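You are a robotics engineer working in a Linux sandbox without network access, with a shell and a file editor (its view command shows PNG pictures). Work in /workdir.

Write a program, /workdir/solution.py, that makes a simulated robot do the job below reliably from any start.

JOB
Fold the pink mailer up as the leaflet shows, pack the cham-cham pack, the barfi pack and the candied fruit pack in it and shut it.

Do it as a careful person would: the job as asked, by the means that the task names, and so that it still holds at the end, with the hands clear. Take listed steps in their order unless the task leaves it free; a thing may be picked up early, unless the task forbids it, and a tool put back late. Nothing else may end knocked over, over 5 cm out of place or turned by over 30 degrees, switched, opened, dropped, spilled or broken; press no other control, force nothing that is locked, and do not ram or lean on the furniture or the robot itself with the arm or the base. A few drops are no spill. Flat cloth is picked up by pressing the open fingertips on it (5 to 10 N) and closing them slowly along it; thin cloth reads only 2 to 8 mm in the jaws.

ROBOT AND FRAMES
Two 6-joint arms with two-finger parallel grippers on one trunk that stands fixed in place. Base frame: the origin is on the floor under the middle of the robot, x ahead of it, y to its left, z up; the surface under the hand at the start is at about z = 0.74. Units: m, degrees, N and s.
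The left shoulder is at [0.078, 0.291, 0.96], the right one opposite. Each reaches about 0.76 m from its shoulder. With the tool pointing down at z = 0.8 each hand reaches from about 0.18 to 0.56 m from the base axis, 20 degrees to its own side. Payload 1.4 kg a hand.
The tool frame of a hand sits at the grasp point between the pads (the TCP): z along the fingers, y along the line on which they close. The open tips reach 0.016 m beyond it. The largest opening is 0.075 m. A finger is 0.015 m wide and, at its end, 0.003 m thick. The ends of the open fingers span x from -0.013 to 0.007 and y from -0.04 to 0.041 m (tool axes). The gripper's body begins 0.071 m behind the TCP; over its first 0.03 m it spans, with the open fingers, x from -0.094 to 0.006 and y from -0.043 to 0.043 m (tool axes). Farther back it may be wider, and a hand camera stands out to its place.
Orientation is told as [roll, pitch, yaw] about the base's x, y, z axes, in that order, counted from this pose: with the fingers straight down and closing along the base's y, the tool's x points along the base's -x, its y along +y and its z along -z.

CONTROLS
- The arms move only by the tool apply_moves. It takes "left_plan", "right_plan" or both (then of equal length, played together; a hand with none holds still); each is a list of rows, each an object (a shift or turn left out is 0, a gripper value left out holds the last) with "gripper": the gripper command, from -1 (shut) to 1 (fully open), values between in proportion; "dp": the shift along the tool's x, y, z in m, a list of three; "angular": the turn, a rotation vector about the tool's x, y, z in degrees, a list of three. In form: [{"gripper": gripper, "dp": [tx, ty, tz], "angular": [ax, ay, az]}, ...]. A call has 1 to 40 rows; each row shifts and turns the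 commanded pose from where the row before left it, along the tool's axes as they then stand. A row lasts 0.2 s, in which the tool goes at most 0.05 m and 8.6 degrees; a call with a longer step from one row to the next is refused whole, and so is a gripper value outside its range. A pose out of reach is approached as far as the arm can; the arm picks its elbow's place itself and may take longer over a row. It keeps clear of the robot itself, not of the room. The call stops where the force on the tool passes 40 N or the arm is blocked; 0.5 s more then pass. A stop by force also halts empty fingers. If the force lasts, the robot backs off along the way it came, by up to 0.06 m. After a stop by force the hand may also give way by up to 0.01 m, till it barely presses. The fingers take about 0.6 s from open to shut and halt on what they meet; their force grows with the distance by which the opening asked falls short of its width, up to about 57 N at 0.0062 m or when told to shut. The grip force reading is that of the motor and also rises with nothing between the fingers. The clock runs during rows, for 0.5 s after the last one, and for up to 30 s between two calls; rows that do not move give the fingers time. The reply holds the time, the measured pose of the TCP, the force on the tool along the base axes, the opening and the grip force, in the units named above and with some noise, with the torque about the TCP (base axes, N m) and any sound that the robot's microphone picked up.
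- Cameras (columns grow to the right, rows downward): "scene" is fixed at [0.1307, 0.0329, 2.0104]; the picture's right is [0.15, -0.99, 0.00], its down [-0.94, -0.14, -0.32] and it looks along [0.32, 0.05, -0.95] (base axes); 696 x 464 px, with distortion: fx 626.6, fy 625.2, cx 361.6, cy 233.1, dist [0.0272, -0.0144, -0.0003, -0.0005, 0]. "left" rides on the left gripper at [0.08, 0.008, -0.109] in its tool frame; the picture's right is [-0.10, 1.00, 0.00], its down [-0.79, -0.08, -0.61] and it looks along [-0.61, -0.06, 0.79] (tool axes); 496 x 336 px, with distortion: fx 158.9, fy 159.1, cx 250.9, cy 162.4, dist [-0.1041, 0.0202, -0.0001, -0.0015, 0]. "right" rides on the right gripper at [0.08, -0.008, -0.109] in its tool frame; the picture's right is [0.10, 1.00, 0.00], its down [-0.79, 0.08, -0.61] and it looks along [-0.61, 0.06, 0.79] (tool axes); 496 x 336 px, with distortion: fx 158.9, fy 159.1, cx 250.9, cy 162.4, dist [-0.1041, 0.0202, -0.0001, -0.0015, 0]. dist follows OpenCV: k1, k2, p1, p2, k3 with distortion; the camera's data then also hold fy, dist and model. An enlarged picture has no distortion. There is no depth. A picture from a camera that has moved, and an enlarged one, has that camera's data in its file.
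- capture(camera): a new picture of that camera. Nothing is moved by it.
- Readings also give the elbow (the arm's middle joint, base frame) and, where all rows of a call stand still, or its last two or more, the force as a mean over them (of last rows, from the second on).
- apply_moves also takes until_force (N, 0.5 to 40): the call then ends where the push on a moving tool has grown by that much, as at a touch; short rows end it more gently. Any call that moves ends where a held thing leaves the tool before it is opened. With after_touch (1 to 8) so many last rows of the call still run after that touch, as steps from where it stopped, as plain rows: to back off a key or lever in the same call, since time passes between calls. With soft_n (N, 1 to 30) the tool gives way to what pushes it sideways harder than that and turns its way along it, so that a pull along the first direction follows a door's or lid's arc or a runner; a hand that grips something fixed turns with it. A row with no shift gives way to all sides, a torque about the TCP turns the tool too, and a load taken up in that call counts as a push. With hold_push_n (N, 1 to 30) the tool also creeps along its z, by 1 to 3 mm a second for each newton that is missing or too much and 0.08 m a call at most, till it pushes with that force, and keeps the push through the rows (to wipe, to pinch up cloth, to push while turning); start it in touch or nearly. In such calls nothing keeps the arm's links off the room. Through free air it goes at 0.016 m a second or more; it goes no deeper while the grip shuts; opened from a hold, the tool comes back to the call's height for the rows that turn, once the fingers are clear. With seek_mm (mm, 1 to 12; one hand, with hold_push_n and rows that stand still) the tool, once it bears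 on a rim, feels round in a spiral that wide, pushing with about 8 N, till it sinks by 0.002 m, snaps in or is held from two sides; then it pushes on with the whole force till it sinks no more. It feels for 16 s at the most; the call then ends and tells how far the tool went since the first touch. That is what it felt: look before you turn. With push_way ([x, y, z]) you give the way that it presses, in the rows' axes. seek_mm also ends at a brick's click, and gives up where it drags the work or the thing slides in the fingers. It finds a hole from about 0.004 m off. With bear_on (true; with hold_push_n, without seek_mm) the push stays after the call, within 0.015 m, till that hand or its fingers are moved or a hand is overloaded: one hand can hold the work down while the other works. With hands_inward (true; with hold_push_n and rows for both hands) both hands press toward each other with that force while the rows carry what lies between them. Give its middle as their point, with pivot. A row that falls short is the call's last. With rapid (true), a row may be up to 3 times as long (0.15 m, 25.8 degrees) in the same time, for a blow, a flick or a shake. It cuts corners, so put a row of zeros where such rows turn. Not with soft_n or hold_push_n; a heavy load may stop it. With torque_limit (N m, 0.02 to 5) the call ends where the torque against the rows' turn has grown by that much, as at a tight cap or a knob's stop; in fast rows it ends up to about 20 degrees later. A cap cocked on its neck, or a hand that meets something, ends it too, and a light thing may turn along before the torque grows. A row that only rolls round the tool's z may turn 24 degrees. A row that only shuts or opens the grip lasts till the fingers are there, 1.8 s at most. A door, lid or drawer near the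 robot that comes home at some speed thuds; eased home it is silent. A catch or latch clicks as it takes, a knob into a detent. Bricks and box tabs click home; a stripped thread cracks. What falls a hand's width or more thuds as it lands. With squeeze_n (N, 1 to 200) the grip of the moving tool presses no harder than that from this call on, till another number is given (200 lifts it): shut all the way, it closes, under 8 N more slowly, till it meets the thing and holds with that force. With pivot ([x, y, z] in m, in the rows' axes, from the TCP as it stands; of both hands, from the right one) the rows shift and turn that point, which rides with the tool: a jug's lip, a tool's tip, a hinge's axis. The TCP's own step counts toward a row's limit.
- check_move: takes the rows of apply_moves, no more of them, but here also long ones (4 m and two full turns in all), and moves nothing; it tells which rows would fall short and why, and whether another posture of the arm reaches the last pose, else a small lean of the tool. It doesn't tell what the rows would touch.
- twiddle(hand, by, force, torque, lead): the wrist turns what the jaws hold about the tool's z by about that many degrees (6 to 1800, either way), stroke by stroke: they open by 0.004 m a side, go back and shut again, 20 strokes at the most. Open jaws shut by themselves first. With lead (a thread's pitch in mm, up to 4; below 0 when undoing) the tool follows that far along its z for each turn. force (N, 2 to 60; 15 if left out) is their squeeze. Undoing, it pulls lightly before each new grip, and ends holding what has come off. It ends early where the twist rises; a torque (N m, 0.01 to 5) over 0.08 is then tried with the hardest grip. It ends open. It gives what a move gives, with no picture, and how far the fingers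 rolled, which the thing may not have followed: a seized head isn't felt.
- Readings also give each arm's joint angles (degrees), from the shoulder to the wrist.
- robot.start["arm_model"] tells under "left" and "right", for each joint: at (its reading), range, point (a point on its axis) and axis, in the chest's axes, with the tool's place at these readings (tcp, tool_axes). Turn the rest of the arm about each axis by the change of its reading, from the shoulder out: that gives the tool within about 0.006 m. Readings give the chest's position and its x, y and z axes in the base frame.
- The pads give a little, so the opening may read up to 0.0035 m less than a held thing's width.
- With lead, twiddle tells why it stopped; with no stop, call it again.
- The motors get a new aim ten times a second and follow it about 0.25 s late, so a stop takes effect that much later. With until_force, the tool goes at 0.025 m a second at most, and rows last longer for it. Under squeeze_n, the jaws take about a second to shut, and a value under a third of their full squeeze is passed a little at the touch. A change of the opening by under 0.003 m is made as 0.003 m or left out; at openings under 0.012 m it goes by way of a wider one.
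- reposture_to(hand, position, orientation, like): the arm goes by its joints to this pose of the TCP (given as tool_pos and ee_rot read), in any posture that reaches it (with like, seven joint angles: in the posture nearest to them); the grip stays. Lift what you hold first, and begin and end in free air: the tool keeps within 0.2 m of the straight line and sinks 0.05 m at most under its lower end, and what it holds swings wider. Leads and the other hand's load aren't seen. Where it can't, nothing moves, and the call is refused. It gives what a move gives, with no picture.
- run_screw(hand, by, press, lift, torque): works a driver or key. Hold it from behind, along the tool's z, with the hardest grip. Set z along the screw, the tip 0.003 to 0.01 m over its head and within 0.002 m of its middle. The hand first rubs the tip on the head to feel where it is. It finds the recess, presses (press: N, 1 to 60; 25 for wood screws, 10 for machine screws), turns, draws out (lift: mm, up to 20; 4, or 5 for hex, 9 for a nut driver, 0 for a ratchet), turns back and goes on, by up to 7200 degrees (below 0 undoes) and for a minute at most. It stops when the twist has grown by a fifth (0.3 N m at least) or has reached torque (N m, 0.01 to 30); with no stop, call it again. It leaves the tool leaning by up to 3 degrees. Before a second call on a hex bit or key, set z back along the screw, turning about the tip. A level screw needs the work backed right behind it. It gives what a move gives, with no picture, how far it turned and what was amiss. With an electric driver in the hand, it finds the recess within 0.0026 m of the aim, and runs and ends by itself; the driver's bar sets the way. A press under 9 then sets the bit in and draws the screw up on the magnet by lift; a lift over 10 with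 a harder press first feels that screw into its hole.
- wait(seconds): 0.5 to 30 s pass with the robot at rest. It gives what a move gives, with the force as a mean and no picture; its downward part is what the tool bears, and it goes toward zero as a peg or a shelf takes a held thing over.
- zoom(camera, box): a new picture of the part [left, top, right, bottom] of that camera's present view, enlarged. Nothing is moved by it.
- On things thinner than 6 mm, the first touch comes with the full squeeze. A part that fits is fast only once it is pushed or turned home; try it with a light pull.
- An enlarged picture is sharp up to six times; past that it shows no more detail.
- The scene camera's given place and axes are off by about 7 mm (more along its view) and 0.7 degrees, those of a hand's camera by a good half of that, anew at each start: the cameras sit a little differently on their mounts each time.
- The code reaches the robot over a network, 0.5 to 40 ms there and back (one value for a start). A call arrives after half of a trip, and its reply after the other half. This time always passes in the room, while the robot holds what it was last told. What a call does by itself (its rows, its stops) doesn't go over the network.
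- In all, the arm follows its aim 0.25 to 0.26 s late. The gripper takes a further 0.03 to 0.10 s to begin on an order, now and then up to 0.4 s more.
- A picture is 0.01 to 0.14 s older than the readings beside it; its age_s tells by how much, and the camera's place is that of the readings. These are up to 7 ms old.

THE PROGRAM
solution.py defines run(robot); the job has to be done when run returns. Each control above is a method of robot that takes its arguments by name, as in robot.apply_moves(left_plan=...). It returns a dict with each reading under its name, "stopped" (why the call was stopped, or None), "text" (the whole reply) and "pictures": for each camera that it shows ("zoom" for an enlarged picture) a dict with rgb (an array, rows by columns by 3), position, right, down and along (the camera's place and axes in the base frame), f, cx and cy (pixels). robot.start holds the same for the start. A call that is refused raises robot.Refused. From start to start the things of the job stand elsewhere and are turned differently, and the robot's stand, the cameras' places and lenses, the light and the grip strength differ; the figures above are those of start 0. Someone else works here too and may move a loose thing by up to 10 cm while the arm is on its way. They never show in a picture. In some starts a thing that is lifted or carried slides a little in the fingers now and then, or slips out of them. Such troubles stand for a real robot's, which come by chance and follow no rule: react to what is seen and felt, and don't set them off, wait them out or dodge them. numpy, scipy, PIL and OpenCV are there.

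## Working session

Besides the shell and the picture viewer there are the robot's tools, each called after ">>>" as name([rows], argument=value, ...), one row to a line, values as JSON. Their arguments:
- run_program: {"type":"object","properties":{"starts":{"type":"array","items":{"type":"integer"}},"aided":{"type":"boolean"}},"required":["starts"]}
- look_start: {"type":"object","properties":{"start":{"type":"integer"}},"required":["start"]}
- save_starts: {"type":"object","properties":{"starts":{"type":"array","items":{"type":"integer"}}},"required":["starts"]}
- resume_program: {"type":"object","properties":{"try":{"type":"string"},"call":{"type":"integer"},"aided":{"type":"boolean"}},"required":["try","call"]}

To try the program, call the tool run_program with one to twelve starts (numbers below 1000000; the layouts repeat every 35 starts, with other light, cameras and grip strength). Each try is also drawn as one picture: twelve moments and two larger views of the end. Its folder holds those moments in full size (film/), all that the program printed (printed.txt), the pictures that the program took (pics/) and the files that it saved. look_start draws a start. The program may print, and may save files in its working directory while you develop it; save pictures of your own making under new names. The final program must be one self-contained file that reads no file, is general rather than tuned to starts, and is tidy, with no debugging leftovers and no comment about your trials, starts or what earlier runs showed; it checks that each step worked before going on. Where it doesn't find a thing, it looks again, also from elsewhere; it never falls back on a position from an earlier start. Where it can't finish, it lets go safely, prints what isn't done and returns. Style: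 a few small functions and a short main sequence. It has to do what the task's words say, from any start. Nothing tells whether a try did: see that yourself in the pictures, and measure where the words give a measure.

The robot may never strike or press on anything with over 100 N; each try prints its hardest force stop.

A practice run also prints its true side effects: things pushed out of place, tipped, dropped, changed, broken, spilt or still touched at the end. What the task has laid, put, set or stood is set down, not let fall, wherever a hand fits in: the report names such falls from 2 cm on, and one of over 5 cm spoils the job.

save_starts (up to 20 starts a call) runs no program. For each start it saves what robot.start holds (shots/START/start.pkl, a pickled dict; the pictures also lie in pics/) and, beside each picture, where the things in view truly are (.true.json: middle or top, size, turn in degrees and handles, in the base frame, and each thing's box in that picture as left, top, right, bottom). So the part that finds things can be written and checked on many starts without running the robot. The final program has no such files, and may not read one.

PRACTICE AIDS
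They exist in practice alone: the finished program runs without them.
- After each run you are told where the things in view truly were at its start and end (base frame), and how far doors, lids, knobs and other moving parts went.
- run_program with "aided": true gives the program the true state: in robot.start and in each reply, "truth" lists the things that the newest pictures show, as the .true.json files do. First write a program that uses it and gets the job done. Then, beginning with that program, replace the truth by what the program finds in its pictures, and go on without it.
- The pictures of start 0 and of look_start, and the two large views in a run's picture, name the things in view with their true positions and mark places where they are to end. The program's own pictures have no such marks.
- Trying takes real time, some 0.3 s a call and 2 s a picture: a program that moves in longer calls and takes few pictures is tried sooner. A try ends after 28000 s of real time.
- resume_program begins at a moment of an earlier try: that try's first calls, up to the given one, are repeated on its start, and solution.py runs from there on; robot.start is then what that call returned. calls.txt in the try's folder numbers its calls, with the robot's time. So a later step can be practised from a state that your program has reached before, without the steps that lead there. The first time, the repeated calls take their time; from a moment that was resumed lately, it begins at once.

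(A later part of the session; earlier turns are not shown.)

```bash
cd /workdir; cat src/c_sight.py src/d_calib.py src/e_work.py
```

```text
# ---------------------------------------------------------------- finding things

CELL = 5
GRID = np.dstack(np.meshgrid(np.arange(100, 900, CELL), np.arange(-650, 650, CELL), [TABLE]))


def filled(shape, point_sets):
    mask = np.zeros(shape[:2], np.uint8)
    for points in point_sets:
        cv2.fillConvexPoly(mask, cv2.convexHull(np.int32(16 * np.clip(points, -2000, 2000))), 1, shift=4)
    return mask


def clearance(cells):
    """Each cell's distance from the nearest of the given cells."""
    return CELL * np.minimum(cv2.distanceTransform(np.uint8(cells == 0), cv2.DIST_L2, 5), 999)


def footprint(solids, margin=0):
    """The cells of the table under solids or within a margin of them."""
    cells = filled(GRID.shape, [(corners - GRID[0, 0])[:, :2] / CELL for corners in solids])
    return clearance(cells) <= margin if margin else cells > 0


def cell_of(points):
    column, row = np.moveaxis(np.round((points - GRID[0, 0])[..., :2] / CELL).astype(int), -1, 0)
    return np.clip(row, 0, GRID.shape[0] - 1), np.clip(column, 0, GRID.shape[1] - 1)


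def mosaic(views, evidence, height):
    """What the pictures tell on average about each cell of a level plane."""
    colours = [view.colours(GRID + height * Z) for view in views]
    return sum(map(evidence, colours)) / (sum(map(in_sight, colours)) + 0.3)


def search(evidence, solids, angles):
    """The pose on the table in which a thing covers the evidence best, and how well; solids gives its shape."""
    best, half = (-np.inf, None), int(np.linalg.norm(np.vstack(solids(np.eye(4))), axis=1).max() / CELL) + 4
    for angle in angles:
        shape = footprint(solids(pose(GRID[half, half], rot(angle * Z))))[:2 * half + 1, :2 * half + 1]
        template = (1.4 * shape - 0.4 * (clearance(shape) <= 15)) / shape.sum()
        score = cv2.filter2D(np.float32(evidence), -1, np.float32(template), borderType=cv2.BORDER_CONSTANT)
        cell = np.unravel_index(score.argmax(), score.shape)
        best = max(best, (score[cell], on_table(*GRID[cell][:2], angle)), key=lambda found: found[0])
    return best[::-1]


class Window:
    """Evidence from the part of a picture round a point, redrawn without distortion."""

    def __init__(self, view, centre, radius, colour, size):
        eye = view.frame[:3, 3]
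        self.frame = aim(eye, centre - eye, view.frame[:3, 0])
        self.lens = {"f": size / 2 / min(1.4, radius / np.linalg.norm(centre - eye)), "cx": size / 2, "cy": size / 2}
        rays = np.dstack(np.meshgrid(*[np.arange(size) - size / 2] * 2, [self.lens["f"]]))
        self.colours = view.colours(place(self.frame, rays))
        self.evidence = np.float32(colour(self.colours))
        ways = rays @ self.frame[:3, :3].T
        self.ground = eye + ways * (TABLE - eye[2]) / np.minimum(ways[..., 2:], -1)

    def outline(self, solids):
        return filled(self.evidence.shape, [project(self.lens, self.frame, corners) for corners in solids])

    def score(self, solids):
        mask = self.outline(solids)
        return cv2.mean(self.evidence, mask)[0] * cv2.countNonZero(mask)


def agreement(windows, solids):
    """How much of what can be seen of the solids has the right colour, from -1 to 1."""
    seen = np.concatenate([window.evidence[window.outline(solids) > 0] for window in windows])
    return seen.sum() / (np.abs(seen).sum() + 300)


def climb(score, best, steps, rounds):
    """Values that score better than any near them, by a pattern search with halving steps."""
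    top = score(best)
    for scale in 0.5 ** np.arange(rounds):
        before = None
        while before != top:
            before = top
            for move in scale * np.vstack([steps, -steps]):
                while (value := score(best + move)) > top:
                    best, top = best + move, value
    return best


def shifted(frame, values):
    return frame @ pose([*values[:2], 0], rot(values[2] * Z))


def fit_box(views, box, names, cluttered):
    """The mailer with its pose and the named creases fitted to its outline in the pictures, and their agreement.

    Where the background is one of the cluttered cells, only a clear lilac counts for the mailer.
    """
    def varied(values):
        return Box(shifted(box.frame, values), box.angles | dict(zip(names, np.clip(values[3:], 0, 130))))

    def score(values):
        solids = list(varied(values).solids())
        return sum(window.score(solids) for window in windows) - 4 * np.abs(values - expected)[3:].sum()

    corners = np.vstack(list(box.solids()))
    centre = (corners.min(0) + corners.max(0)) / 2
    windows = [Window(view, centre, np.linalg.norm(corners - centre, axis=1).max() + 110, pink, 480) for view in views]
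    for window in windows:
        doubtful = cluttered[cell_of(window.ground)]
        lit = np.percentile(np.r_[window.colours[(window.evidence > 0.9) & ~doubtful].mean(-1), 100], 70)
        window.evidence[doubtful] = np.minimum(window.evidence, 1.3 * lilac(window.colours, lit) - 0.3)[doubtful]
    expected = np.array([0, 0, 0] + [box.angles[name] for name in names], float)
    steps = np.diag([4, 4, 2] + [8] * len(names))
    values = climb(score, expected, 8 * steps[:3], 5)
    for i in range(3, len(values)):
        values = max([values] + [np.r_[values[:i], angle, values[i + 1:]] for angle in range(0, 130, 10)], key=score)
    found = varied(climb(score, values, steps, 5))
    return found, agreement(windows, list(found.solids()))


def fit_pack(views, pack, frame, colour):
    """The pose of a pack fitted to its outline in the pictures, and their agreement."""
    def score(values):
        return sum(window.score(pack.solids(shifted(frame, values))) for window in windows)

    windows = [Window(view, frame[:3, 3], 100, colour, 200) for view in views]
    for window in windows:
        plain = cv2.morphologyEx(window.evidence, cv2.MORPH_CLOSE, cv2.getStructuringElement(cv2.MORPH_ELLIPSE, (19, 19)))
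        window.evidence = np.where(plain > 0, plain, window.evidence)
    found = shifted(frame, climb(score, np.zeros(3), np.diag([8, 8, 16]), 6))
    halo = cuboid(found, np.add(pack.size, [70, 70, 0]))
    return found, agreement(windows, pack.solids(found)) - max(0, agreement(windows, [halo]) + 0.1)


def find_pack(views, pack, cells):
    """Look for a pack on these cells of the table; tells whether it is there."""
    evidence = np.where(cells, mosaic(views, pack.colour, pack.size[2] * 0.7), -1)
    frame, agreed = fit_pack(views, pack, search(evidence, pack.solids, range(0, 180, 12))[0], pack.colour)
    if agreed > 0.4:
        pack.frame = frame
    return agreed > 0.4


def bare(colours):
    """1 for the colours of the table tops, with or without the window's glare, else 0."""
    hue, saturation, value = hsv(colours)
    wood = (abs(hue - 42) < 22) & (saturation > 0.09) & (saturation < 0.4) & (value > 0.42)
    green = (abs(hue - 122) < 28) & (abs(saturation - 0.34) < 0.1) & (value > 0.17)
    glare = (value > np.where((abs(hue - 215) < 35) & (saturation > 0.05), 0.45, 0.7)) & (saturation < 0.35)
    return (wood | green | glare & (pinkness(colours) < 0.06)) * in_sight(colours)


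def things(views, odd):
    """Those patches of odd-looking cells that are too large or too dark to be a sheen on the table."""
    count, labels = cv2.connectedComponents(cv2.morphologyEx(np.uint8(odd), cv2.MORPH_OPEN, np.ones((5, 5))))
    brightness = mosaic(views, lambda colours: hsv(colours)[2] * in_sight(colours), 0)
    return np.isin(labels, [i for i in range(1, count) if (labels == i).sum() > 450 or brightness[labels == i].mean() < 0.45])


# ---------------------------------------------------------------- calibration on the flat blank

def across(lens, frame, points, normals):
    """Pixels of edge points and the outward unit normals of the edges in the picture."""
    pixels = project(lens, frame, points)
    along = unit(project(lens, frame, points + np.cross(Z, normals)) - pixels)
    return pixels, np.stack([-along[:, 1], along[:, 0]], 1)


def pink_edges(view, pixels, normals, reach):
    """Where pink ends along each normal, and whether it does."""
    steps = np.arange(-reach - 3, reach + 3.1, 0.5)
    colours = view.sample(pixels[:, None] + steps[:, None] * normals[:, None])
    level, share = magenta(colours), pinkness(colours)
    valid = (share[:, :-12] > 0.06) & (share[:, 12:] < 0.04) & (colours[:, 12:].mean(-1) > 50)
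    drop = (level[:, 4:-8] - level[:, 8:-4]) * np.exp(-0.3 * (steps[6:-6] / reach) ** 2)
    rows, peak = np.arange(len(pixels)), np.clip((drop * valid).argmax(1), 1, drop.shape[1] - 2)
    a, b, c = (drop[rows, peak + k] for k in (-1, 0, 1))
    shift = steps[6:-6][peak] + np.clip(0.25 * (a - c) / np.minimum(a + c - 2 * b, -1e-6), -0.5, 0.5)
    return pixels + shift[:, None] * normals, valid[rows, peak] & (b > 5)


def locate_camera(view, blank, reaches=(22, 16, 12, 8, 5, 3, 3)):
    """Pose of a camera that makes the flat blank's outline fit its picture, or None."""
    points, normals = place(blank, BLANK_RIM[0]), BLANK_RIM[1] @ blank[:3, :3].T
    six = np.zeros(6)
    for reach in reaches:
        pixels, ways = across(view.lens, view.frame @ nudge(six), points, normals)
        found, good = pink_edges(view, pixels, ways, reach)
        if good.sum() < 70:
            return None

        def misfit(six):
            offsets = project(view.lens, view.frame @ nudge(six), points[good]) - found[good]
            return np.r_[(offsets * ways[good]).sum(1), six[:3] / 50, six[3:] / 10]

        fit = least_squares(misfit, six, loss="cauchy", f_scale=reach / 6, x_scale=[5, 5, 5, 1, 1, 1])
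        six = fit.x
    return view.frame @ nudge(six) if np.median(np.abs(fit.fun)) < 0.5 else None


def fit_arms(rig, sightings, blank):
    """Joint offsets, bases and camera mounts that explain where the hand cameras saw the blank."""
    given = [(hand.offsets, hand.base, hand.mount) for hand in rig.hands]
    spread = np.r_[[30, 30, 5], np.tile([1, 1, 1, 2, 3, 4, 3, 3, 2, .3, .3, .01, 4, 4, 4, .4, .4, .4], 2)]

    def adopt(values):
        for hand, (offsets, base, mount), own in zip(rig.hands, given, values[3:].reshape(2, 18)):
            hand.offsets, hand.mount = offsets + own[:6], mount @ nudge(own[12:])
            hand.base = pose(own[6:9]) @ turn_about(hand.points[0], own[9:12]) @ base
        return blank @ pose([*values[:2], 0], rot(values[2] * Z))

    def misfit(values):
        moved, errors = adopt(values), [values / spread]
        for hand, q, seen in sightings:
            error = inverse(hand.tips(q)) @ moved @ seen @ inverse(hand.mount)
            errors += [error[:3, 3] / 0.7, rot_vector(error) / 0.2]
        return np.concatenate(errors)

    fit = least_squares(misfit, np.zeros(len(spread)), loss="soft_l1", f_scale=1.5, x_scale=spread, ftol=1e-4)
    return adopt(fit.x)


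def viewpoints(hand, blank):
    """Varied poses from which a hand's camera sees the blank, all on the hand's own side."""
    centre, result = place(blank, [0, 50, 0]), []
    for forward, sideways, height, roll, pitch, yaw in [
            (20, 130, 150, 10, 0, 0), (-40, 120, 110, 40, -10, 50), (40, 130, 100, 35, -25, -40),
            (-50, 160, 170, 5, 10, -70), (-60, 100, 120, 15, -30, -15), (10, 135, 90, 0, -15, 75),
            (60, 170, 140, 45, 5, 10), (0, 130, 100, 20, 12, 35)]:
        s = hand.side
        position = [np.clip(centre[0] + forward, 300, 500), np.clip(centre[1], -80, 80) + s * sideways, TABLE + height]
        target = pose(position, rot(-s * roll * X) @ rot(pitch * Y) @ rot(-s * yaw * Z) @ aim(Z, -Z, -X)[:3, :3])
        while hand.joints_for(target, hand.goal)[1] > 1 or hand.joints_for(target, hand.goal)[0][2] < 25:
            target = blend(target, ready(hand), 0.15)
        result.append(target)
    return result


def ready(hand):
    return aim([330, hand.side * 230, TABLE + 170], -Z, -X)


def aside(hand):
    return aim([250, hand.side * 420, TABLE + 230], -Z, -X)


def balance(views, blank):
    """Gains that give the blank its usual colour in the pictures of one camera."""
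    spots = place(blank, np.dstack(np.meshgrid(np.linspace(-70, 70, 12), np.linspace(-90, 240, 24), [CARD])))
    colours = np.concatenate([view.colours(spots).reshape(-1, 3) for view in views])
    colours = colours[(pinkness(colours) > 0.06) & (colours.mean(1) > 70)]
    if len(colours) < 50:
        return 1
    colour = np.median(colours[pinkness(colours) >= np.median(pinkness(colours))], 0)
    return np.array([1.11, 0.87, 1.02]) * colour.mean() / colour


def calibrate(rig):
    """Find the flat blank and use it to calibrate both arms and all cameras; returns its pose and the pictures."""
    def overview(shift):
        rig.travel({hand: pose([shift, hand.side * shift, 0]) @ aside(hand) for hand in rig.hands})
        return [rig.view(), *map(rig.view, rig.hands)]

    for shift in (0, 40, -40, 80):
        first = overview(shift)
        blank, score = search(mosaic(first if shift else first[:1], pink, CARD), flat, range(0, 360, 3))
        if score < 0.4:
            continue
        views, sightings = [], []
        for poses in zip(*(viewpoints(hand, blank) for hand in rig.hands)):
            rig.travel(dict(zip(rig.hands, poses)))
            for hand in rig.hands:
                views.append(rig.view(hand))
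                seen = locate_camera(views[-1], blank)
                if seen is not None:
                    sightings.append((hand, hand.q, inverse(blank) @ seen))
        views += overview(shift)
        scene = [locate_camera(view, blank) for view in (first[0], views[-3])]
        if any(seen is None for seen in scene) or any(sum(hand is h for h, *_ in sightings) < 4 for hand in rig.hands):
            continue
        before, after = (project(first[0].lens, seen, np.vstack(flat(blank))) for seen in scene)
        if np.abs(after - before).max() > 2.5:
            continue
        moved = fit_arms(rig, sightings, blank)
        rig.scene = moved @ inverse(blank) @ scene[1]
        rig.gains = {name: balance([view for view in views if view.name == name], blank) for name in rig.gains}
        for view in views:
            rig.interpret(view)
        return moved, views
    raise Failed("the flat mailer is nowhere to be seen")


# ---------------------------------------------------------------- the work place

BLANK_CENTRE = np.array([0, 45, 0])


def lookouts(hand, box):
    """Poses for a look at the mailer from its side and from the front, the better one first."""
    x, y = np.clip(box.at([0, 35, 0])[:2], [330, -60], [480, 110])
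    beside = aim([x, y + hand.side * 170, TABLE + 230], [(x - 300) / 800, -0.58 * hand.side, -1], hand.side * Y)
    before = aim([max(x - 70, 330), y + hand.side * 215, TABLE + 190], [0.21, 0, -1], -X)
    return [beside, before] if box.angles["back"] < 30 else [before, beside]


class Work:
    """The robot at its table, with what it has seen of the mailer, the packs and the room round them."""

    def __init__(self, rig):
        blank, self.views = calibrate(rig)
        self.rig, self.box, self.loose, self.others = rig, Box(blank), packs(), np.zeros(GRID.shape[:2], bool)
        survey = self.views
        for pack in self.loose:
            if not find_pack(survey, pack, ~self.others):
                self.hunt(pack)
        table = mosaic(survey, bare, 0) > 0.45
        self.edge = GRID[0, (table[abs(GRID[:, 0, 1]) < 350].mean(0) > 0.25).argmax(), 0]
        known = footprint(flat(blank), 12) | footprint([pack.solids()[0] for pack in self.loose], 20)
        self.others = things(survey, ~table & ~known & (GRID[..., 0] > self.edge + 15))
        right = GRID[self.others & (abs(GRID[..., 0] - 380) < 130) & (GRID[..., 1] < -150)][:, 1].max(initial=-650)
        y = np.clip(right + 275, 0, 50)
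        self.front_site = self.farthest([on_table(400 - 5 * i, max(y, 2.5 * i), -86 + min(5 * i, 46)) for i in range(12)])
        self.ear_site = self.farthest([on_table(x, y, -90) for x in range(385, 320, -5)])
        self.turning_centre = self.farthest_centre()
        self.tray_site = on_table(405, np.clip(right + 335, 0, 95), -90)

    def farthest(self, sites):
        """The first of these places for the flat blank that the things behind it leave free, or else the last."""
        return next((site for site in sites if not (footprint(flat(site), 5) & self.others).any()), sites[-1])

    def farthest_centre(self):
        """A place for the blank's centre where it has room to turn."""
        centre, room = place(self.front_site, BLANK_CENTRE), clearance(self.others)
        while centre[0] > 340 and room[cell_of(centre)] < 235:
            centre -= 5 * X
        return centre

    def look(self, expected=None, hands=None):
        """Draw hands back and fit the mailer to their pictures; expected holds the angles of creases just worked on."""
        expected, hands = expected or {}, hands or self.rig.hands
        guess = self.box.bent(expected)
        for choice in (0, 1):
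            self.rig.travel({hand: lookouts(hand, guess)[choice] for hand in hands}, grip=dict.fromkeys(hands, 0))
            self.views = self.views[:choice * len(hands)] + [self.rig.view(hand) for hand in hands]
            self.box, agreed = fit_box(self.views, guess, list(expected), self.others | (GRID[..., 0] < self.edge + 10))
            if agreed > 0.88:
                return
        if agreed < 0.5:
            raise Failed("the mailer does not look as it should")

    def hunt(self, pack):
        """Look for a pack all over the table, from one place after another."""
        views = []
        for x, y, turn in ((330, 250, 0), (400, 330, 25), (330, 200, -25), (290, 380, 0)):
            self.rig.travel({h: aim([x, h.side * y, TABLE + 200], -Z, rot(h.side * turn * Z) @ -X) for h in self.rig.hands})
            views += [self.rig.view(), *map(self.rig.view, self.rig.hands)]
            if find_pack(views, pack, ~(self.others & (abs(GRID[..., 1]) > 450))):
                return
        raise Failed(f"the {pack.name} is nowhere to be seen")

    def attempt(self, action, *arguments):
        """Carry out an action; if the robot cannot finish it, let go and draw back. Tells whether it finished."""
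        try:
            action(self, *arguments)
            return True
        except (Failed, self.rig.robot.Refused):
            release(self.rig)
            return False


def release(rig):
    """Open both hands and take them up and away from the work."""
    for hand in rig.hands:
        try:
            rig.move({hand: hand.tips()}, grip={hand: min(75, hand.width + 20)}, rest=2, squeeze_n=200)
            rig.back_off([hand], 40, np.clip(TABLE + 110 - hand.tips()[2, 3], 0, 60))
        except (Failed, rig.robot.Refused):
            continue


# ---------------------------------------------------------------- fingertips

def lean(frame, point, s, out, back, camera=-Y):
    """Fingertip pose at a point of the mailer, the wrist leaning out to side s and back toward the robot."""
    return frame @ aim(point, [-s * slope(out), slope(back), -1], camera)


def lowest(target):
    """The same pose, shifted so that the lowest corner of the shut fingertips takes the place of their middle."""
    return target @ pose(np.sign(target[2, :3]) * [6, 2.5, 0])


def by_pad(target, behind, opening):
    """The same pose, shifted so that the pad on the side `behind` takes the place of the fingertips' middle."""
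    return target @ pose([6 * np.clip(6 * target[2, 0], -1, 1), -np.sign(target[:3, 1] @ behind) * opening / 2, 0])


def over(target, height=100):
    """The same pose, at least so high above the table."""
    return raised(target, max(0, TABLE + height - target[2, 3]))


def hand_on(rig, s):
    """The hand on side s of the mailer and the other one."""
    return (rig.right, rig.left)[::s]


def take_card(rig, grips):
    """Move open hands onto panels and shut them."""
    rig.move(grips, step=12)
    rig.grip(dict.fromkeys(grips, 0))
    if any(not 0.7 < hand.width < 7 for hand in grips):
        raise Failed("the card is not in the jaws")


def slide(rig, paths, force, friction=0.55):
    """Press shut fingertips on something and slide it along the table; paths maps hands to lists of poses."""
    rig.travel({hand: [over(path[0], 70), raised(path[0], 20)] for hand, path in paths.items()}, grip=dict.fromkeys(paths, 0))
    rig.move({hand: [path[0], (path[0], -force * Z)] for hand, path in paths.items()}, step=10)
    rig.move({hand: [(b, force * (friction * unit(b[:3, 3] - a[:3, 3]) - Z)) for a, b in zip(path, path[1:])]
              for hand, path in paths.items()}, step=5, rest=1)
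    rig.back_off(paths, up=50)


def leaning_in(hand, points, camera=None):
    """Poses of a fingertip on points, leaning toward its shoulder as far as it must to reach them, or None."""
    inward = unit((points[0] - hand.points[0]) * [1, 1, 0])
    for tilt in range(14, 40 if camera is None else 60, 5):
        path = [lowest(aim(point, slope(tilt) * inward - Z, -X if camera is None else camera)) for point in points]
        if hand.reaches(path[0], path[len(path) // 2], path[-1], over(path[0], 70)):
            return path
```

```bash
cd /workdir; cat src/f_packs.py src/h_lid.py
```

```text
# ---------------------------------------------------------------- handling the packs

def hand_balls(opening):
    """Balls (x, y, z, radius) that cover a hand, in the frame of its fingertips."""
    half = opening / 2
    jaw = [(0, half + 2, -6, 7), (-8, half + 3, -22, 13), (-20, half + 6, -45, 20), (-15, half + 12, -80, 27),
           (-65, half + 12, -80, 30)]
    return np.array(jaw + [(x, -y, z, r) for x, y, z, r in jaw]
                    + [(-44, 0, -135, 35), (-44, 0, -190, 50), (35, 0, -138, 20), (87, 0, -136, 26)])


class Surroundings:
    """What a hand must keep clear of while it handles one pack, as clearances at several heights."""

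    def __init__(self, work, pack, box):
        packs_ = [other.solids()[0] for other in work.loose if other is not pack]
        panels_ = [(corners[:, 2].max() - TABLE, corners) for corners in box.solids()]
        self.layers = [(100, clearance(work.others)), (25, clearance(footprint(packs_)))] + [
            (high, clearance(footprint([corners for top, corners in panels_ if top > low]))) for low, high in ((10, 62), (70, 280))]
        self.taken = (np.minimum(self.layers[0][1], self.layers[1][1]) < 15) | (GRID[..., 0] < work.edge + 15)

    def admit(self, tips, opening):
        balls = hand_balls(opening)
        centres, radii = place(tips, balls[:, :3]), balls[:, 3]
        return not any(((centres[:, 2] - radii < TABLE + height) & (room[cell_of(centres)] < radii)).any()
                       for height, room in self.layers)


def holding(pack, turn, pitch):
    """Fingertip pose in a pack's frame for a grip with the camera toward its x, turned by an angle."""
    return pose(rotation=rot(turn * Z)) @ aim([0, 0, pack.size[2] - 11], -Z - slope(pitch) * X, X)


def opening_for(pack, turn):
    return min(75, pack.size[0 if turn % 180 else 1] + 22)


def choose_grip(rig, pack, frames, around, any_side=False):
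    """A hand, turn and pitch with which a pack can be held in all these frames, or None."""
    turns = (0, 180, 90, 270) if any_side and pack.size[0] < 60 else (0, 180)
    for hand in rig.hands[::1 if frames[0][1, 3] > 0 else -1]:
        for pitch in (12, 22, 32, 40):
            for turn in turns:
                grips = [frame @ holding(pack, turn, pitch) for frame in frames]
                if all(around.admit(grip, opening_for(pack, turn)) for grip in grips) \
                        and hand.reaches(*grips, *(raised(grip, 70) for grip in grips)):
                    return hand, turn, pitch


def pick_up(work, pack, also=None):
    """Look at a pack from close by, grip it and lift it; returns the hand, turn and pitch of the grip.

    With also, the grip is one that serves to put it down in that frame as well.
    """
    rig, around = work.rig, Surroundings(work, pack, work.box)
    for _ in range(4):
        choice = choose_grip(rig, pack, [pack.frame] + ([] if also is None else [also]), around, also is not None)
        if choice is None:
            raise Failed(f"there is no room to grip the {pack.name}")
        hand, turn, pitch = choice
        grip, opening = pack.frame @ holding(pack, turn, pitch), opening_for(pack, turn)
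        rig.travel({hand: raised(grip, 70)}, grip={hand: 75})
        before = pack.frame
        if not find_pack([rig.view(hand)], pack, pack.vicinity(120)):
            work.hunt(pack)
        elif abs(wrap(angle_of(pack.frame) - angle_of(before))) > 90:
            pack.frame = shifted(pack.frame, [0, 0, 180])
        if np.all(np.less(gap(before, pack.frame), (15, 12))):
            break
    grip = pack.frame @ holding(pack, turn, pitch)
    rig.move({hand: [raised(grip, 40), grip]}, grip={hand: opening}, step=15, rest=1)
    rig.grip({hand: 0}, rest=8, squeeze_n=7)
    rig.move({hand: raised(grip, 20)}, step=10)
    check_held(hand, pack, turn)
    return choice


def check_held(hand, pack, turn):
    if abs(hand.width + 1.5 - pack.size[0 if turn % 180 else 1]) > 5:
        raise Failed(f"the {pack.name} is not in the jaws")


def deliver(rig, hand, pack, turn, poses):
    """Take a pack that has just been lifted through poses; if the arm cannot, lower it again where it was."""
    lifted = hand.tips(hand.goal)
    try:
        rig.travel({hand: poses})
    except (Failed, rig.robot.Refused):
        rig.travel({hand: [over(lifted, hand.tips()[2, 3] - TABLE), raised(lifted, -20)]})
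        raise
    check_held(hand, pack, turn)


def set_aside(work, pack, goal):
    """Lift a pack and set it down elsewhere on the table."""
    rig = work.rig
    hand, turn, pitch = pick_up(work, pack, goal)
    start, end = (frame @ holding(pack, turn, pitch) for frame in (pack.frame, goal))
    deliver(rig, hand, pack, turn, [raised(start, 40), raised(end, 40)])
    rig.move({hand: end}, step=10, rest=2)
    rig.grip({hand: opening_for(pack, turn)}, squeeze_n=200)
    rig.back_off([hand], up=70)
    pack.frame = goal
    find_pack([rig.view(hand)], pack, pack.vicinity(60))


def pull(work, pack, hand, path):
    """Slide a pack that cannot be gripped where it lies with a fingertip on its top."""
    slide(work.rig, {hand: path}, force=3)
    pack.frame = pose(path[-1][:3, 3] - path[0][:3, 3]) @ pack.frame
    work.look()
    if not find_pack(work.views, pack, pack.vicinity(120)):
        work.hunt(pack)


def plan_pull(work, pack, around):
    """A hand and the poses that slide a pack to the nearest spot where it can be gripped, or None."""
    top, mailer = place(pack.frame, pack.size[2] * Z), footprint(work.box.solids())
    blocked = work.others | mailer | (around.layers[1][1] == 0) | (GRID[..., 0] < work.edge + 15)
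    blocked &= ~footprint(pack.solids(), 5)
    for length in range(50, 200, 20):
        for angle in sorted(range(0, 360, 15), key=lambda angle: abs(angle - 180)):
            way = length * np.r_[polar((0, 0), 1, angle), 0]
            goals = [pose(share * way) @ pack.frame for share in (0.7, 1)]
            if (footprint([np.vstack(pack.solids() + pack.solids(goals[1]))]) & blocked).any() \
                    or not all(choose_grip(work.rig, pack, [goal], around, True) for goal in goals):
                continue
            for hand in work.rig.hands[::1 if top[1] > 0 else -1]:
                for camera in (-X, hand.side * Y, -hand.side * Y):
                    path = leaning_in(hand, [top + share * way for share in (0, 0.5, 1)], camera)
                    if path and all(around.admit(tips, 0) and place(tips, [87, 0, -136])[2] > TABLE + 45 for tips in path):
                        return hand, path


def plan_aside(work, pack, around, suits):
    """The nearest spot that suits and to which the pack can be lifted, or None."""
    spots = GRID[::3, ::3][~around.taken[::3, ::3] & ~footprint(work.box.solids(), 35)[::3, ::3]]
    for spot in sorted(spots, key=lambda spot: np.linalg.norm(spot - pack.frame[:3, 3]))[:900]:
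        for turn in (0, 30, -30, 60, -60, 90, -90):
            goal = on_table(*spot[:2], angle_of(pack.frame) + turn)
            if not (footprint(pack.solids(goal)) & (around.taken | footprint(work.box.solids()))).any() and suits(goal) \
                    and choose_grip(work.rig, pack, [pack.frame, goal], around, True):
                return goal


def rearrange(work, pack, suits):
    """Bring a pack to a spot that suits."""
    for _ in range(5):
        if suits(pack.frame, 0):
            return
        around = Surroundings(work, pack, work.box)
        if choose_grip(work.rig, pack, [pack.frame], around, True):
            goal = plan_aside(work, pack, around, lambda goal: suits(goal, 10))
            done = goal is None or work.attempt(set_aside, pack, goal)
        else:
            goal = plan_pull(work, pack, around)
            done = goal is None or work.attempt(pull, pack, *goal)
        if goal is None:
            return
        if not done:
            work.hunt(pack)


def make_room(work):
    """Move those packs that lie where the mailer is to be folded, or where they could not be gripped later."""
    frames = itinerary(work, work.box.frame) + [work.ear_site, work.tray_site]
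    frames = [blend(a, b, share) for a, b in zip(frames, frames[1:]) for share in np.linspace(0, 1, 12)]
    needed = [corners for frame in frames for corners in flat(frame)] + [cuboid(work.tray_site, (480, 70, 0))]
    room = clearance(footprint(needed))
    tray = Box(work.tray_site, TRAY)
    for pack in sorted(work.loose, key=lambda pack: -room[cell_of(pack.frame[:3, 3])]):
        later = Surroundings(work, pack, tray)
        rearrange(work, pack, lambda frame, spare: room[footprint(pack.solids(frame))].min() > 8 + spare
                  and choose_grip(work.rig, pack, [frame], later))


def put_in(work, pack):
    """Carry a pack to its spot in the mailer and set it down there, leaning away from the upright lid."""
    rig, frame = work.rig, work.box.frame
    hand, turn, pitch = pick_up(work, pack)
    s, tilt = -hand.side, 19
    seat = pose(np.add(pack.spot, [0, 0, pack.size[1] / 2 * np.sin(np.radians(tilt))]), rot(tilt * X))
    down = frame @ seat @ holding(pack, 0 if s > 0 else 180, pitch)
    above = pose(work.box.way([0, -slope(tilt), 1]) * (80 - pack.spot[2])) @ down
    beside = pose(work.box.way([s * 130, -25, 20])) @ above
    deliver(rig, hand, pack, turn, [raised(hand.tips(hand.goal), 70), beside, above])
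    rig.move({hand: down}, step=10, rest=2)
    rig.grip({hand: pack.size[1] + 7}, squeeze_n=200)
    rig.move({hand: [above, beside]})


def is_packed(work, pack):
    """Whether the last pictures show the pack on its spot."""
    spot = work.box.frame @ pose(pack.spot)
    found, agreed = fit_pack(work.views, pack, spot, pack.shaded)
    return agreed > 0.2 and gap(found, spot)[0] < 30


def pack_all(work):
    """Put the packs in, in the order named."""
    for pack in list(work.loose):
        for _ in range(4):
            rearrange(work, pack, lambda frame, _: choose_grip(work.rig, pack, [frame], Surroundings(work, pack, work.box)))
            work.attempt(put_in, pack)
            work.look()
            if is_packed(work, pack):
                break
            work.hunt(pack)
        else:
            raise Failed(f"the {pack.name} could not be put in")
        work.loose.remove(pack)


# ---------------------------------------------------------------- the lid

WING_SITE = on_table(465, -10, -88)
LID_SITE = on_table(460, -5, -92)


def on_wing(box, s, angle, back=0):
    return box.bent({("wing", s): angle}).panel(("wing", s)) @ aim([s * 108, 167, 1.5], [-s, -0.8, 0], -Y) @ pose(-back * Z)


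def across_wing(box, s, u, front, opening):
    """Station with the jaws across a wing's crease, one finger in front of the wing and one behind the lid."""
    return box.frame @ aim([s * u, front + opening / 2, 116], [-s, 0, -0.8], -Z), (), opening


def crease_wings(work):
    """Grip both wings, carry the mailer out by them, swing each past square, then pinch both flat onto the lid."""
    rig, box = work.rig, work.box
    there = Box(WING_SITE, box.angles)
    sides = {hand: -hand.side for hand in rig.hands}

    def both(stations, **options):
        rig.move({hand: stations(s) for hand, s in sides.items()}, **options)

    start = {s: box.angles["wing", s] for s in (1, -1)}
    rig.travel({hand: on_wing(box, s, start[s], 50) for hand, s in sides.items()}, grip=dict.fromkeys(sides, 40))
    take_card(rig, {hand: on_wing(box, s, start[s]) for hand, s in sides.items()})
    both(lambda s: [on_wing(Box(blend(box.frame, there.frame, share), box.angles), s, start[s] + share * (80 - start[s]))
                    for share in np.linspace(0, 1, 9)[1:]], step=10, rest=2)
    work.box = there
    for swings in ((0, 14, 28), (14, 0, -14, -28)):
        both(lambda s: [on_wing(there, s, 90 + s * swing) for swing in swings], step=12, rest=1)
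        rig.robot.wait(seconds=7)
    both(lambda s: [on_wing(there, s, angle) for angle in (80 - 15 * s, 70)], step=15)
    rig.grip(dict.fromkeys(sides, 24), rest=2)
    both(lambda s: [on_wing(there, s, 70, 35), pose(there.way(s * 35 * X)) @ on_wing(there, s, 60, 35),
                    across_wing(there, s, 120, 20, 38)], rest=1)
    both(lambda s: [across_wing(there, s, *at) for at in ((92, 20, 38), (76, 20, 38), (62, 21, 36), (50, 24, 32))], step=6, rest=1)
    both(lambda s: across_wing(there, s, 48, 45, 9), step=4, rest=7)
    both(lambda s: [across_wing(there, s, *at) for at in ((50, 24, 32), (76, 20, 38), (130, 20, 38))], step=10)


def fold_wings(work):
    """Crease the lid's wings so that they stand square to it."""
    for _ in range(3):
        work.attempt(crease_wings)
        work.look({("wing", 1): 93, ("wing", -1): 93, "lid": 0})
        if min(work.box.angles["wing", s] for s in (1, -1)) > 78:
            return
    raise Failed("the lid's wings do not stay folded")


def on_flap(box, angle, back=0):
    return box.bent({"flap": angle}).panel("flap") @ aim([51, 240, 1.5], [-slope(70), -1, 0], Y) @ pose(-back * Z)


def astride(box, lid, along, pitch, opening, load=(0, 0), off=0):
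    """Station with the back fingertip on the lid, so far from its hinge, and the front one toward the flap."""
    turn = rot(pitch * X)
    tip = box.bent({"lid": lid}).local([12, 109.5 + along, -off], "lid") - turn @ Y * opening / 2
    return box.frame @ pose(tip, turn @ aim(Z, [-slope(42), 0, -1], X)[:3, :3]), box.way([0, *load]), opening


def crease_flap(work):
    """Grip the flap from the side and bend it square; it springs back by almost half."""
    rig, box, hand = work.rig, work.box, work.rig.right
    there, start = Box(LID_SITE, box.angles), box.angles["flap"]
    rig.travel({hand: [on_flap(box, start, 100), on_flap(box, start, 50)]}, grip={hand: 40})
    take_card(rig, {hand: on_flap(box, start)})
    rig.move({hand: on_flap(there, start)}, step=10)
    work.box = there
    rig.move({hand: [(on_flap(there, angle), -5 * Z) for angle in np.linspace(start, 96, 6)]}, step=8, rest=2)
    rig.robot.wait(seconds=7)
    rig.move({hand: [on_flap(there, 80), on_flap(there, 60)]}, step=12)
    rig.grip({hand: 24}, rest=2)
    rig.move({hand: on_flap(there, 60, 70)})


def fold_flap(work):
    """Crease the tuck flap."""
    for _ in range(3):
        work.attempt(crease_flap)
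        work.look({"flap": 56, "lid": 0})
        if work.box.angles["flap"] > 40:
            return
    raise Failed("the flap does not stay folded")


def tuck_in(work):
    """Push the flap past square with the front fingertip, wedge it against the lid and lead it in behind the front wall."""
    rig, box, hand = work.rig, work.box, work.rig.right

    def pushing(lid, flap, force):
        tip = box.bent({"lid": lid, "flap": flap}).local([0, 250, 0], "flap")
        return astride(box, 0, tip[2] - 56.5, 0, 48, (0, -force), off=tip[1] - 5)

    def wedging(lid, flap, on_flap_at, on_lid_at, load):
        bent = box.bent({"lid": lid, "flap": flap})
        chord = bent.local([0, 209 - on_lid_at, 0], "lid") - bent.local([0, 209 + on_flap_at, 0], "flap")
        return astride(box, lid, 99.5 - on_lid_at, np.degrees(np.arctan2(chord[2], chord[1])), np.linalg.norm(chord), load)

    first = pushing(0, 55, 0)[0]
    rig.travel({hand: [pose(box.way([110, 5, 50])) @ first, raised(first, 50)]}, grip={hand: 48})
    rig.move({hand: raised(first, 12)}, step=12)
    rig.move({hand: [pushing(*at) for at in ((0, 58, 0), (6, 75, 1.8), (10, 90, 3.5), (11, 102, 3.5), (12, 112, 3))]}, step=6, rest=1)
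    rig.move({hand: [wedging(*at) for at in (
        (16, 112, 42, 22, (-1.2, -3.5)), (22, 112, 42, 24, (-2, -4)), (30, 112, 41, 26, (-1.8, -4)),
        (42, 112, 40, 28, (-1.2, -4.2)), (54, 112, 40, 28, (-1, -4.2)), (62, 112, 38, 30, (-1, -4.2)),
        (70, 110, 33, 36, (-1, -4.2)))]}, step=6, rest=1)
    rig.move({hand: [astride(box, lid, 63, pitch, opening, (-1, -force)) for lid, pitch, opening, force in (
        (72, 12, 46, 5), (74, -12, 48, 5.5), (82, -12, 48, 6), (90, -12, 48, 9))]}, step=5, rest=3)
    rig.back_off([hand], up=60)


def press_lid(work):
    """Press the lid home near its front edge."""
    rig, hand = work.rig, work.rig.right
    spot = lowest(lean(work.box.frame, [8, -28, 61], 1, 22, 0, X))
    rig.travel({hand: [over(spot, 140), raised(spot, 45)]}, grip={hand: 0})
    rig.move({hand: [(spot, -2 * Z), (spot, -10 * Z)]}, step=6, rest=10)
    rig.back_off([hand], up=50)


def shut_lid(work):
    """Shut the lid with its wings and flap inside the walls."""
    for _ in range(4):
        work.attempt(tuck_in if work.box.angles["lid"] < 68 else press_lid)
        work.box = work.box.bent({"flap": 90, ("wing", 1): 92, ("wing", -1): 92})
        work.look({"lid": 88})
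        if work.box.angles["lid"] > 86:
            return
    raise Failed("the lid does not stay shut")


# ---------------------------------------------------------------- the job

STEPS = [make_room, fold_front, fold_ears, fold_right_side, fold_left_side, pack_all, fold_wings, fold_flap, shut_lid]


def run(robot):
    rig, steps = Rig(robot), list(STEPS)
    try:
        work = Work(rig)
        while steps:
            steps[0](work)
            steps.pop(0)
    except (Failed, robot.Refused) as error:
        release(rig)
        print(f"Stopped: {error}. Not done:", ", ".join(step.__name__.replace("_", " ") for step in steps))
```

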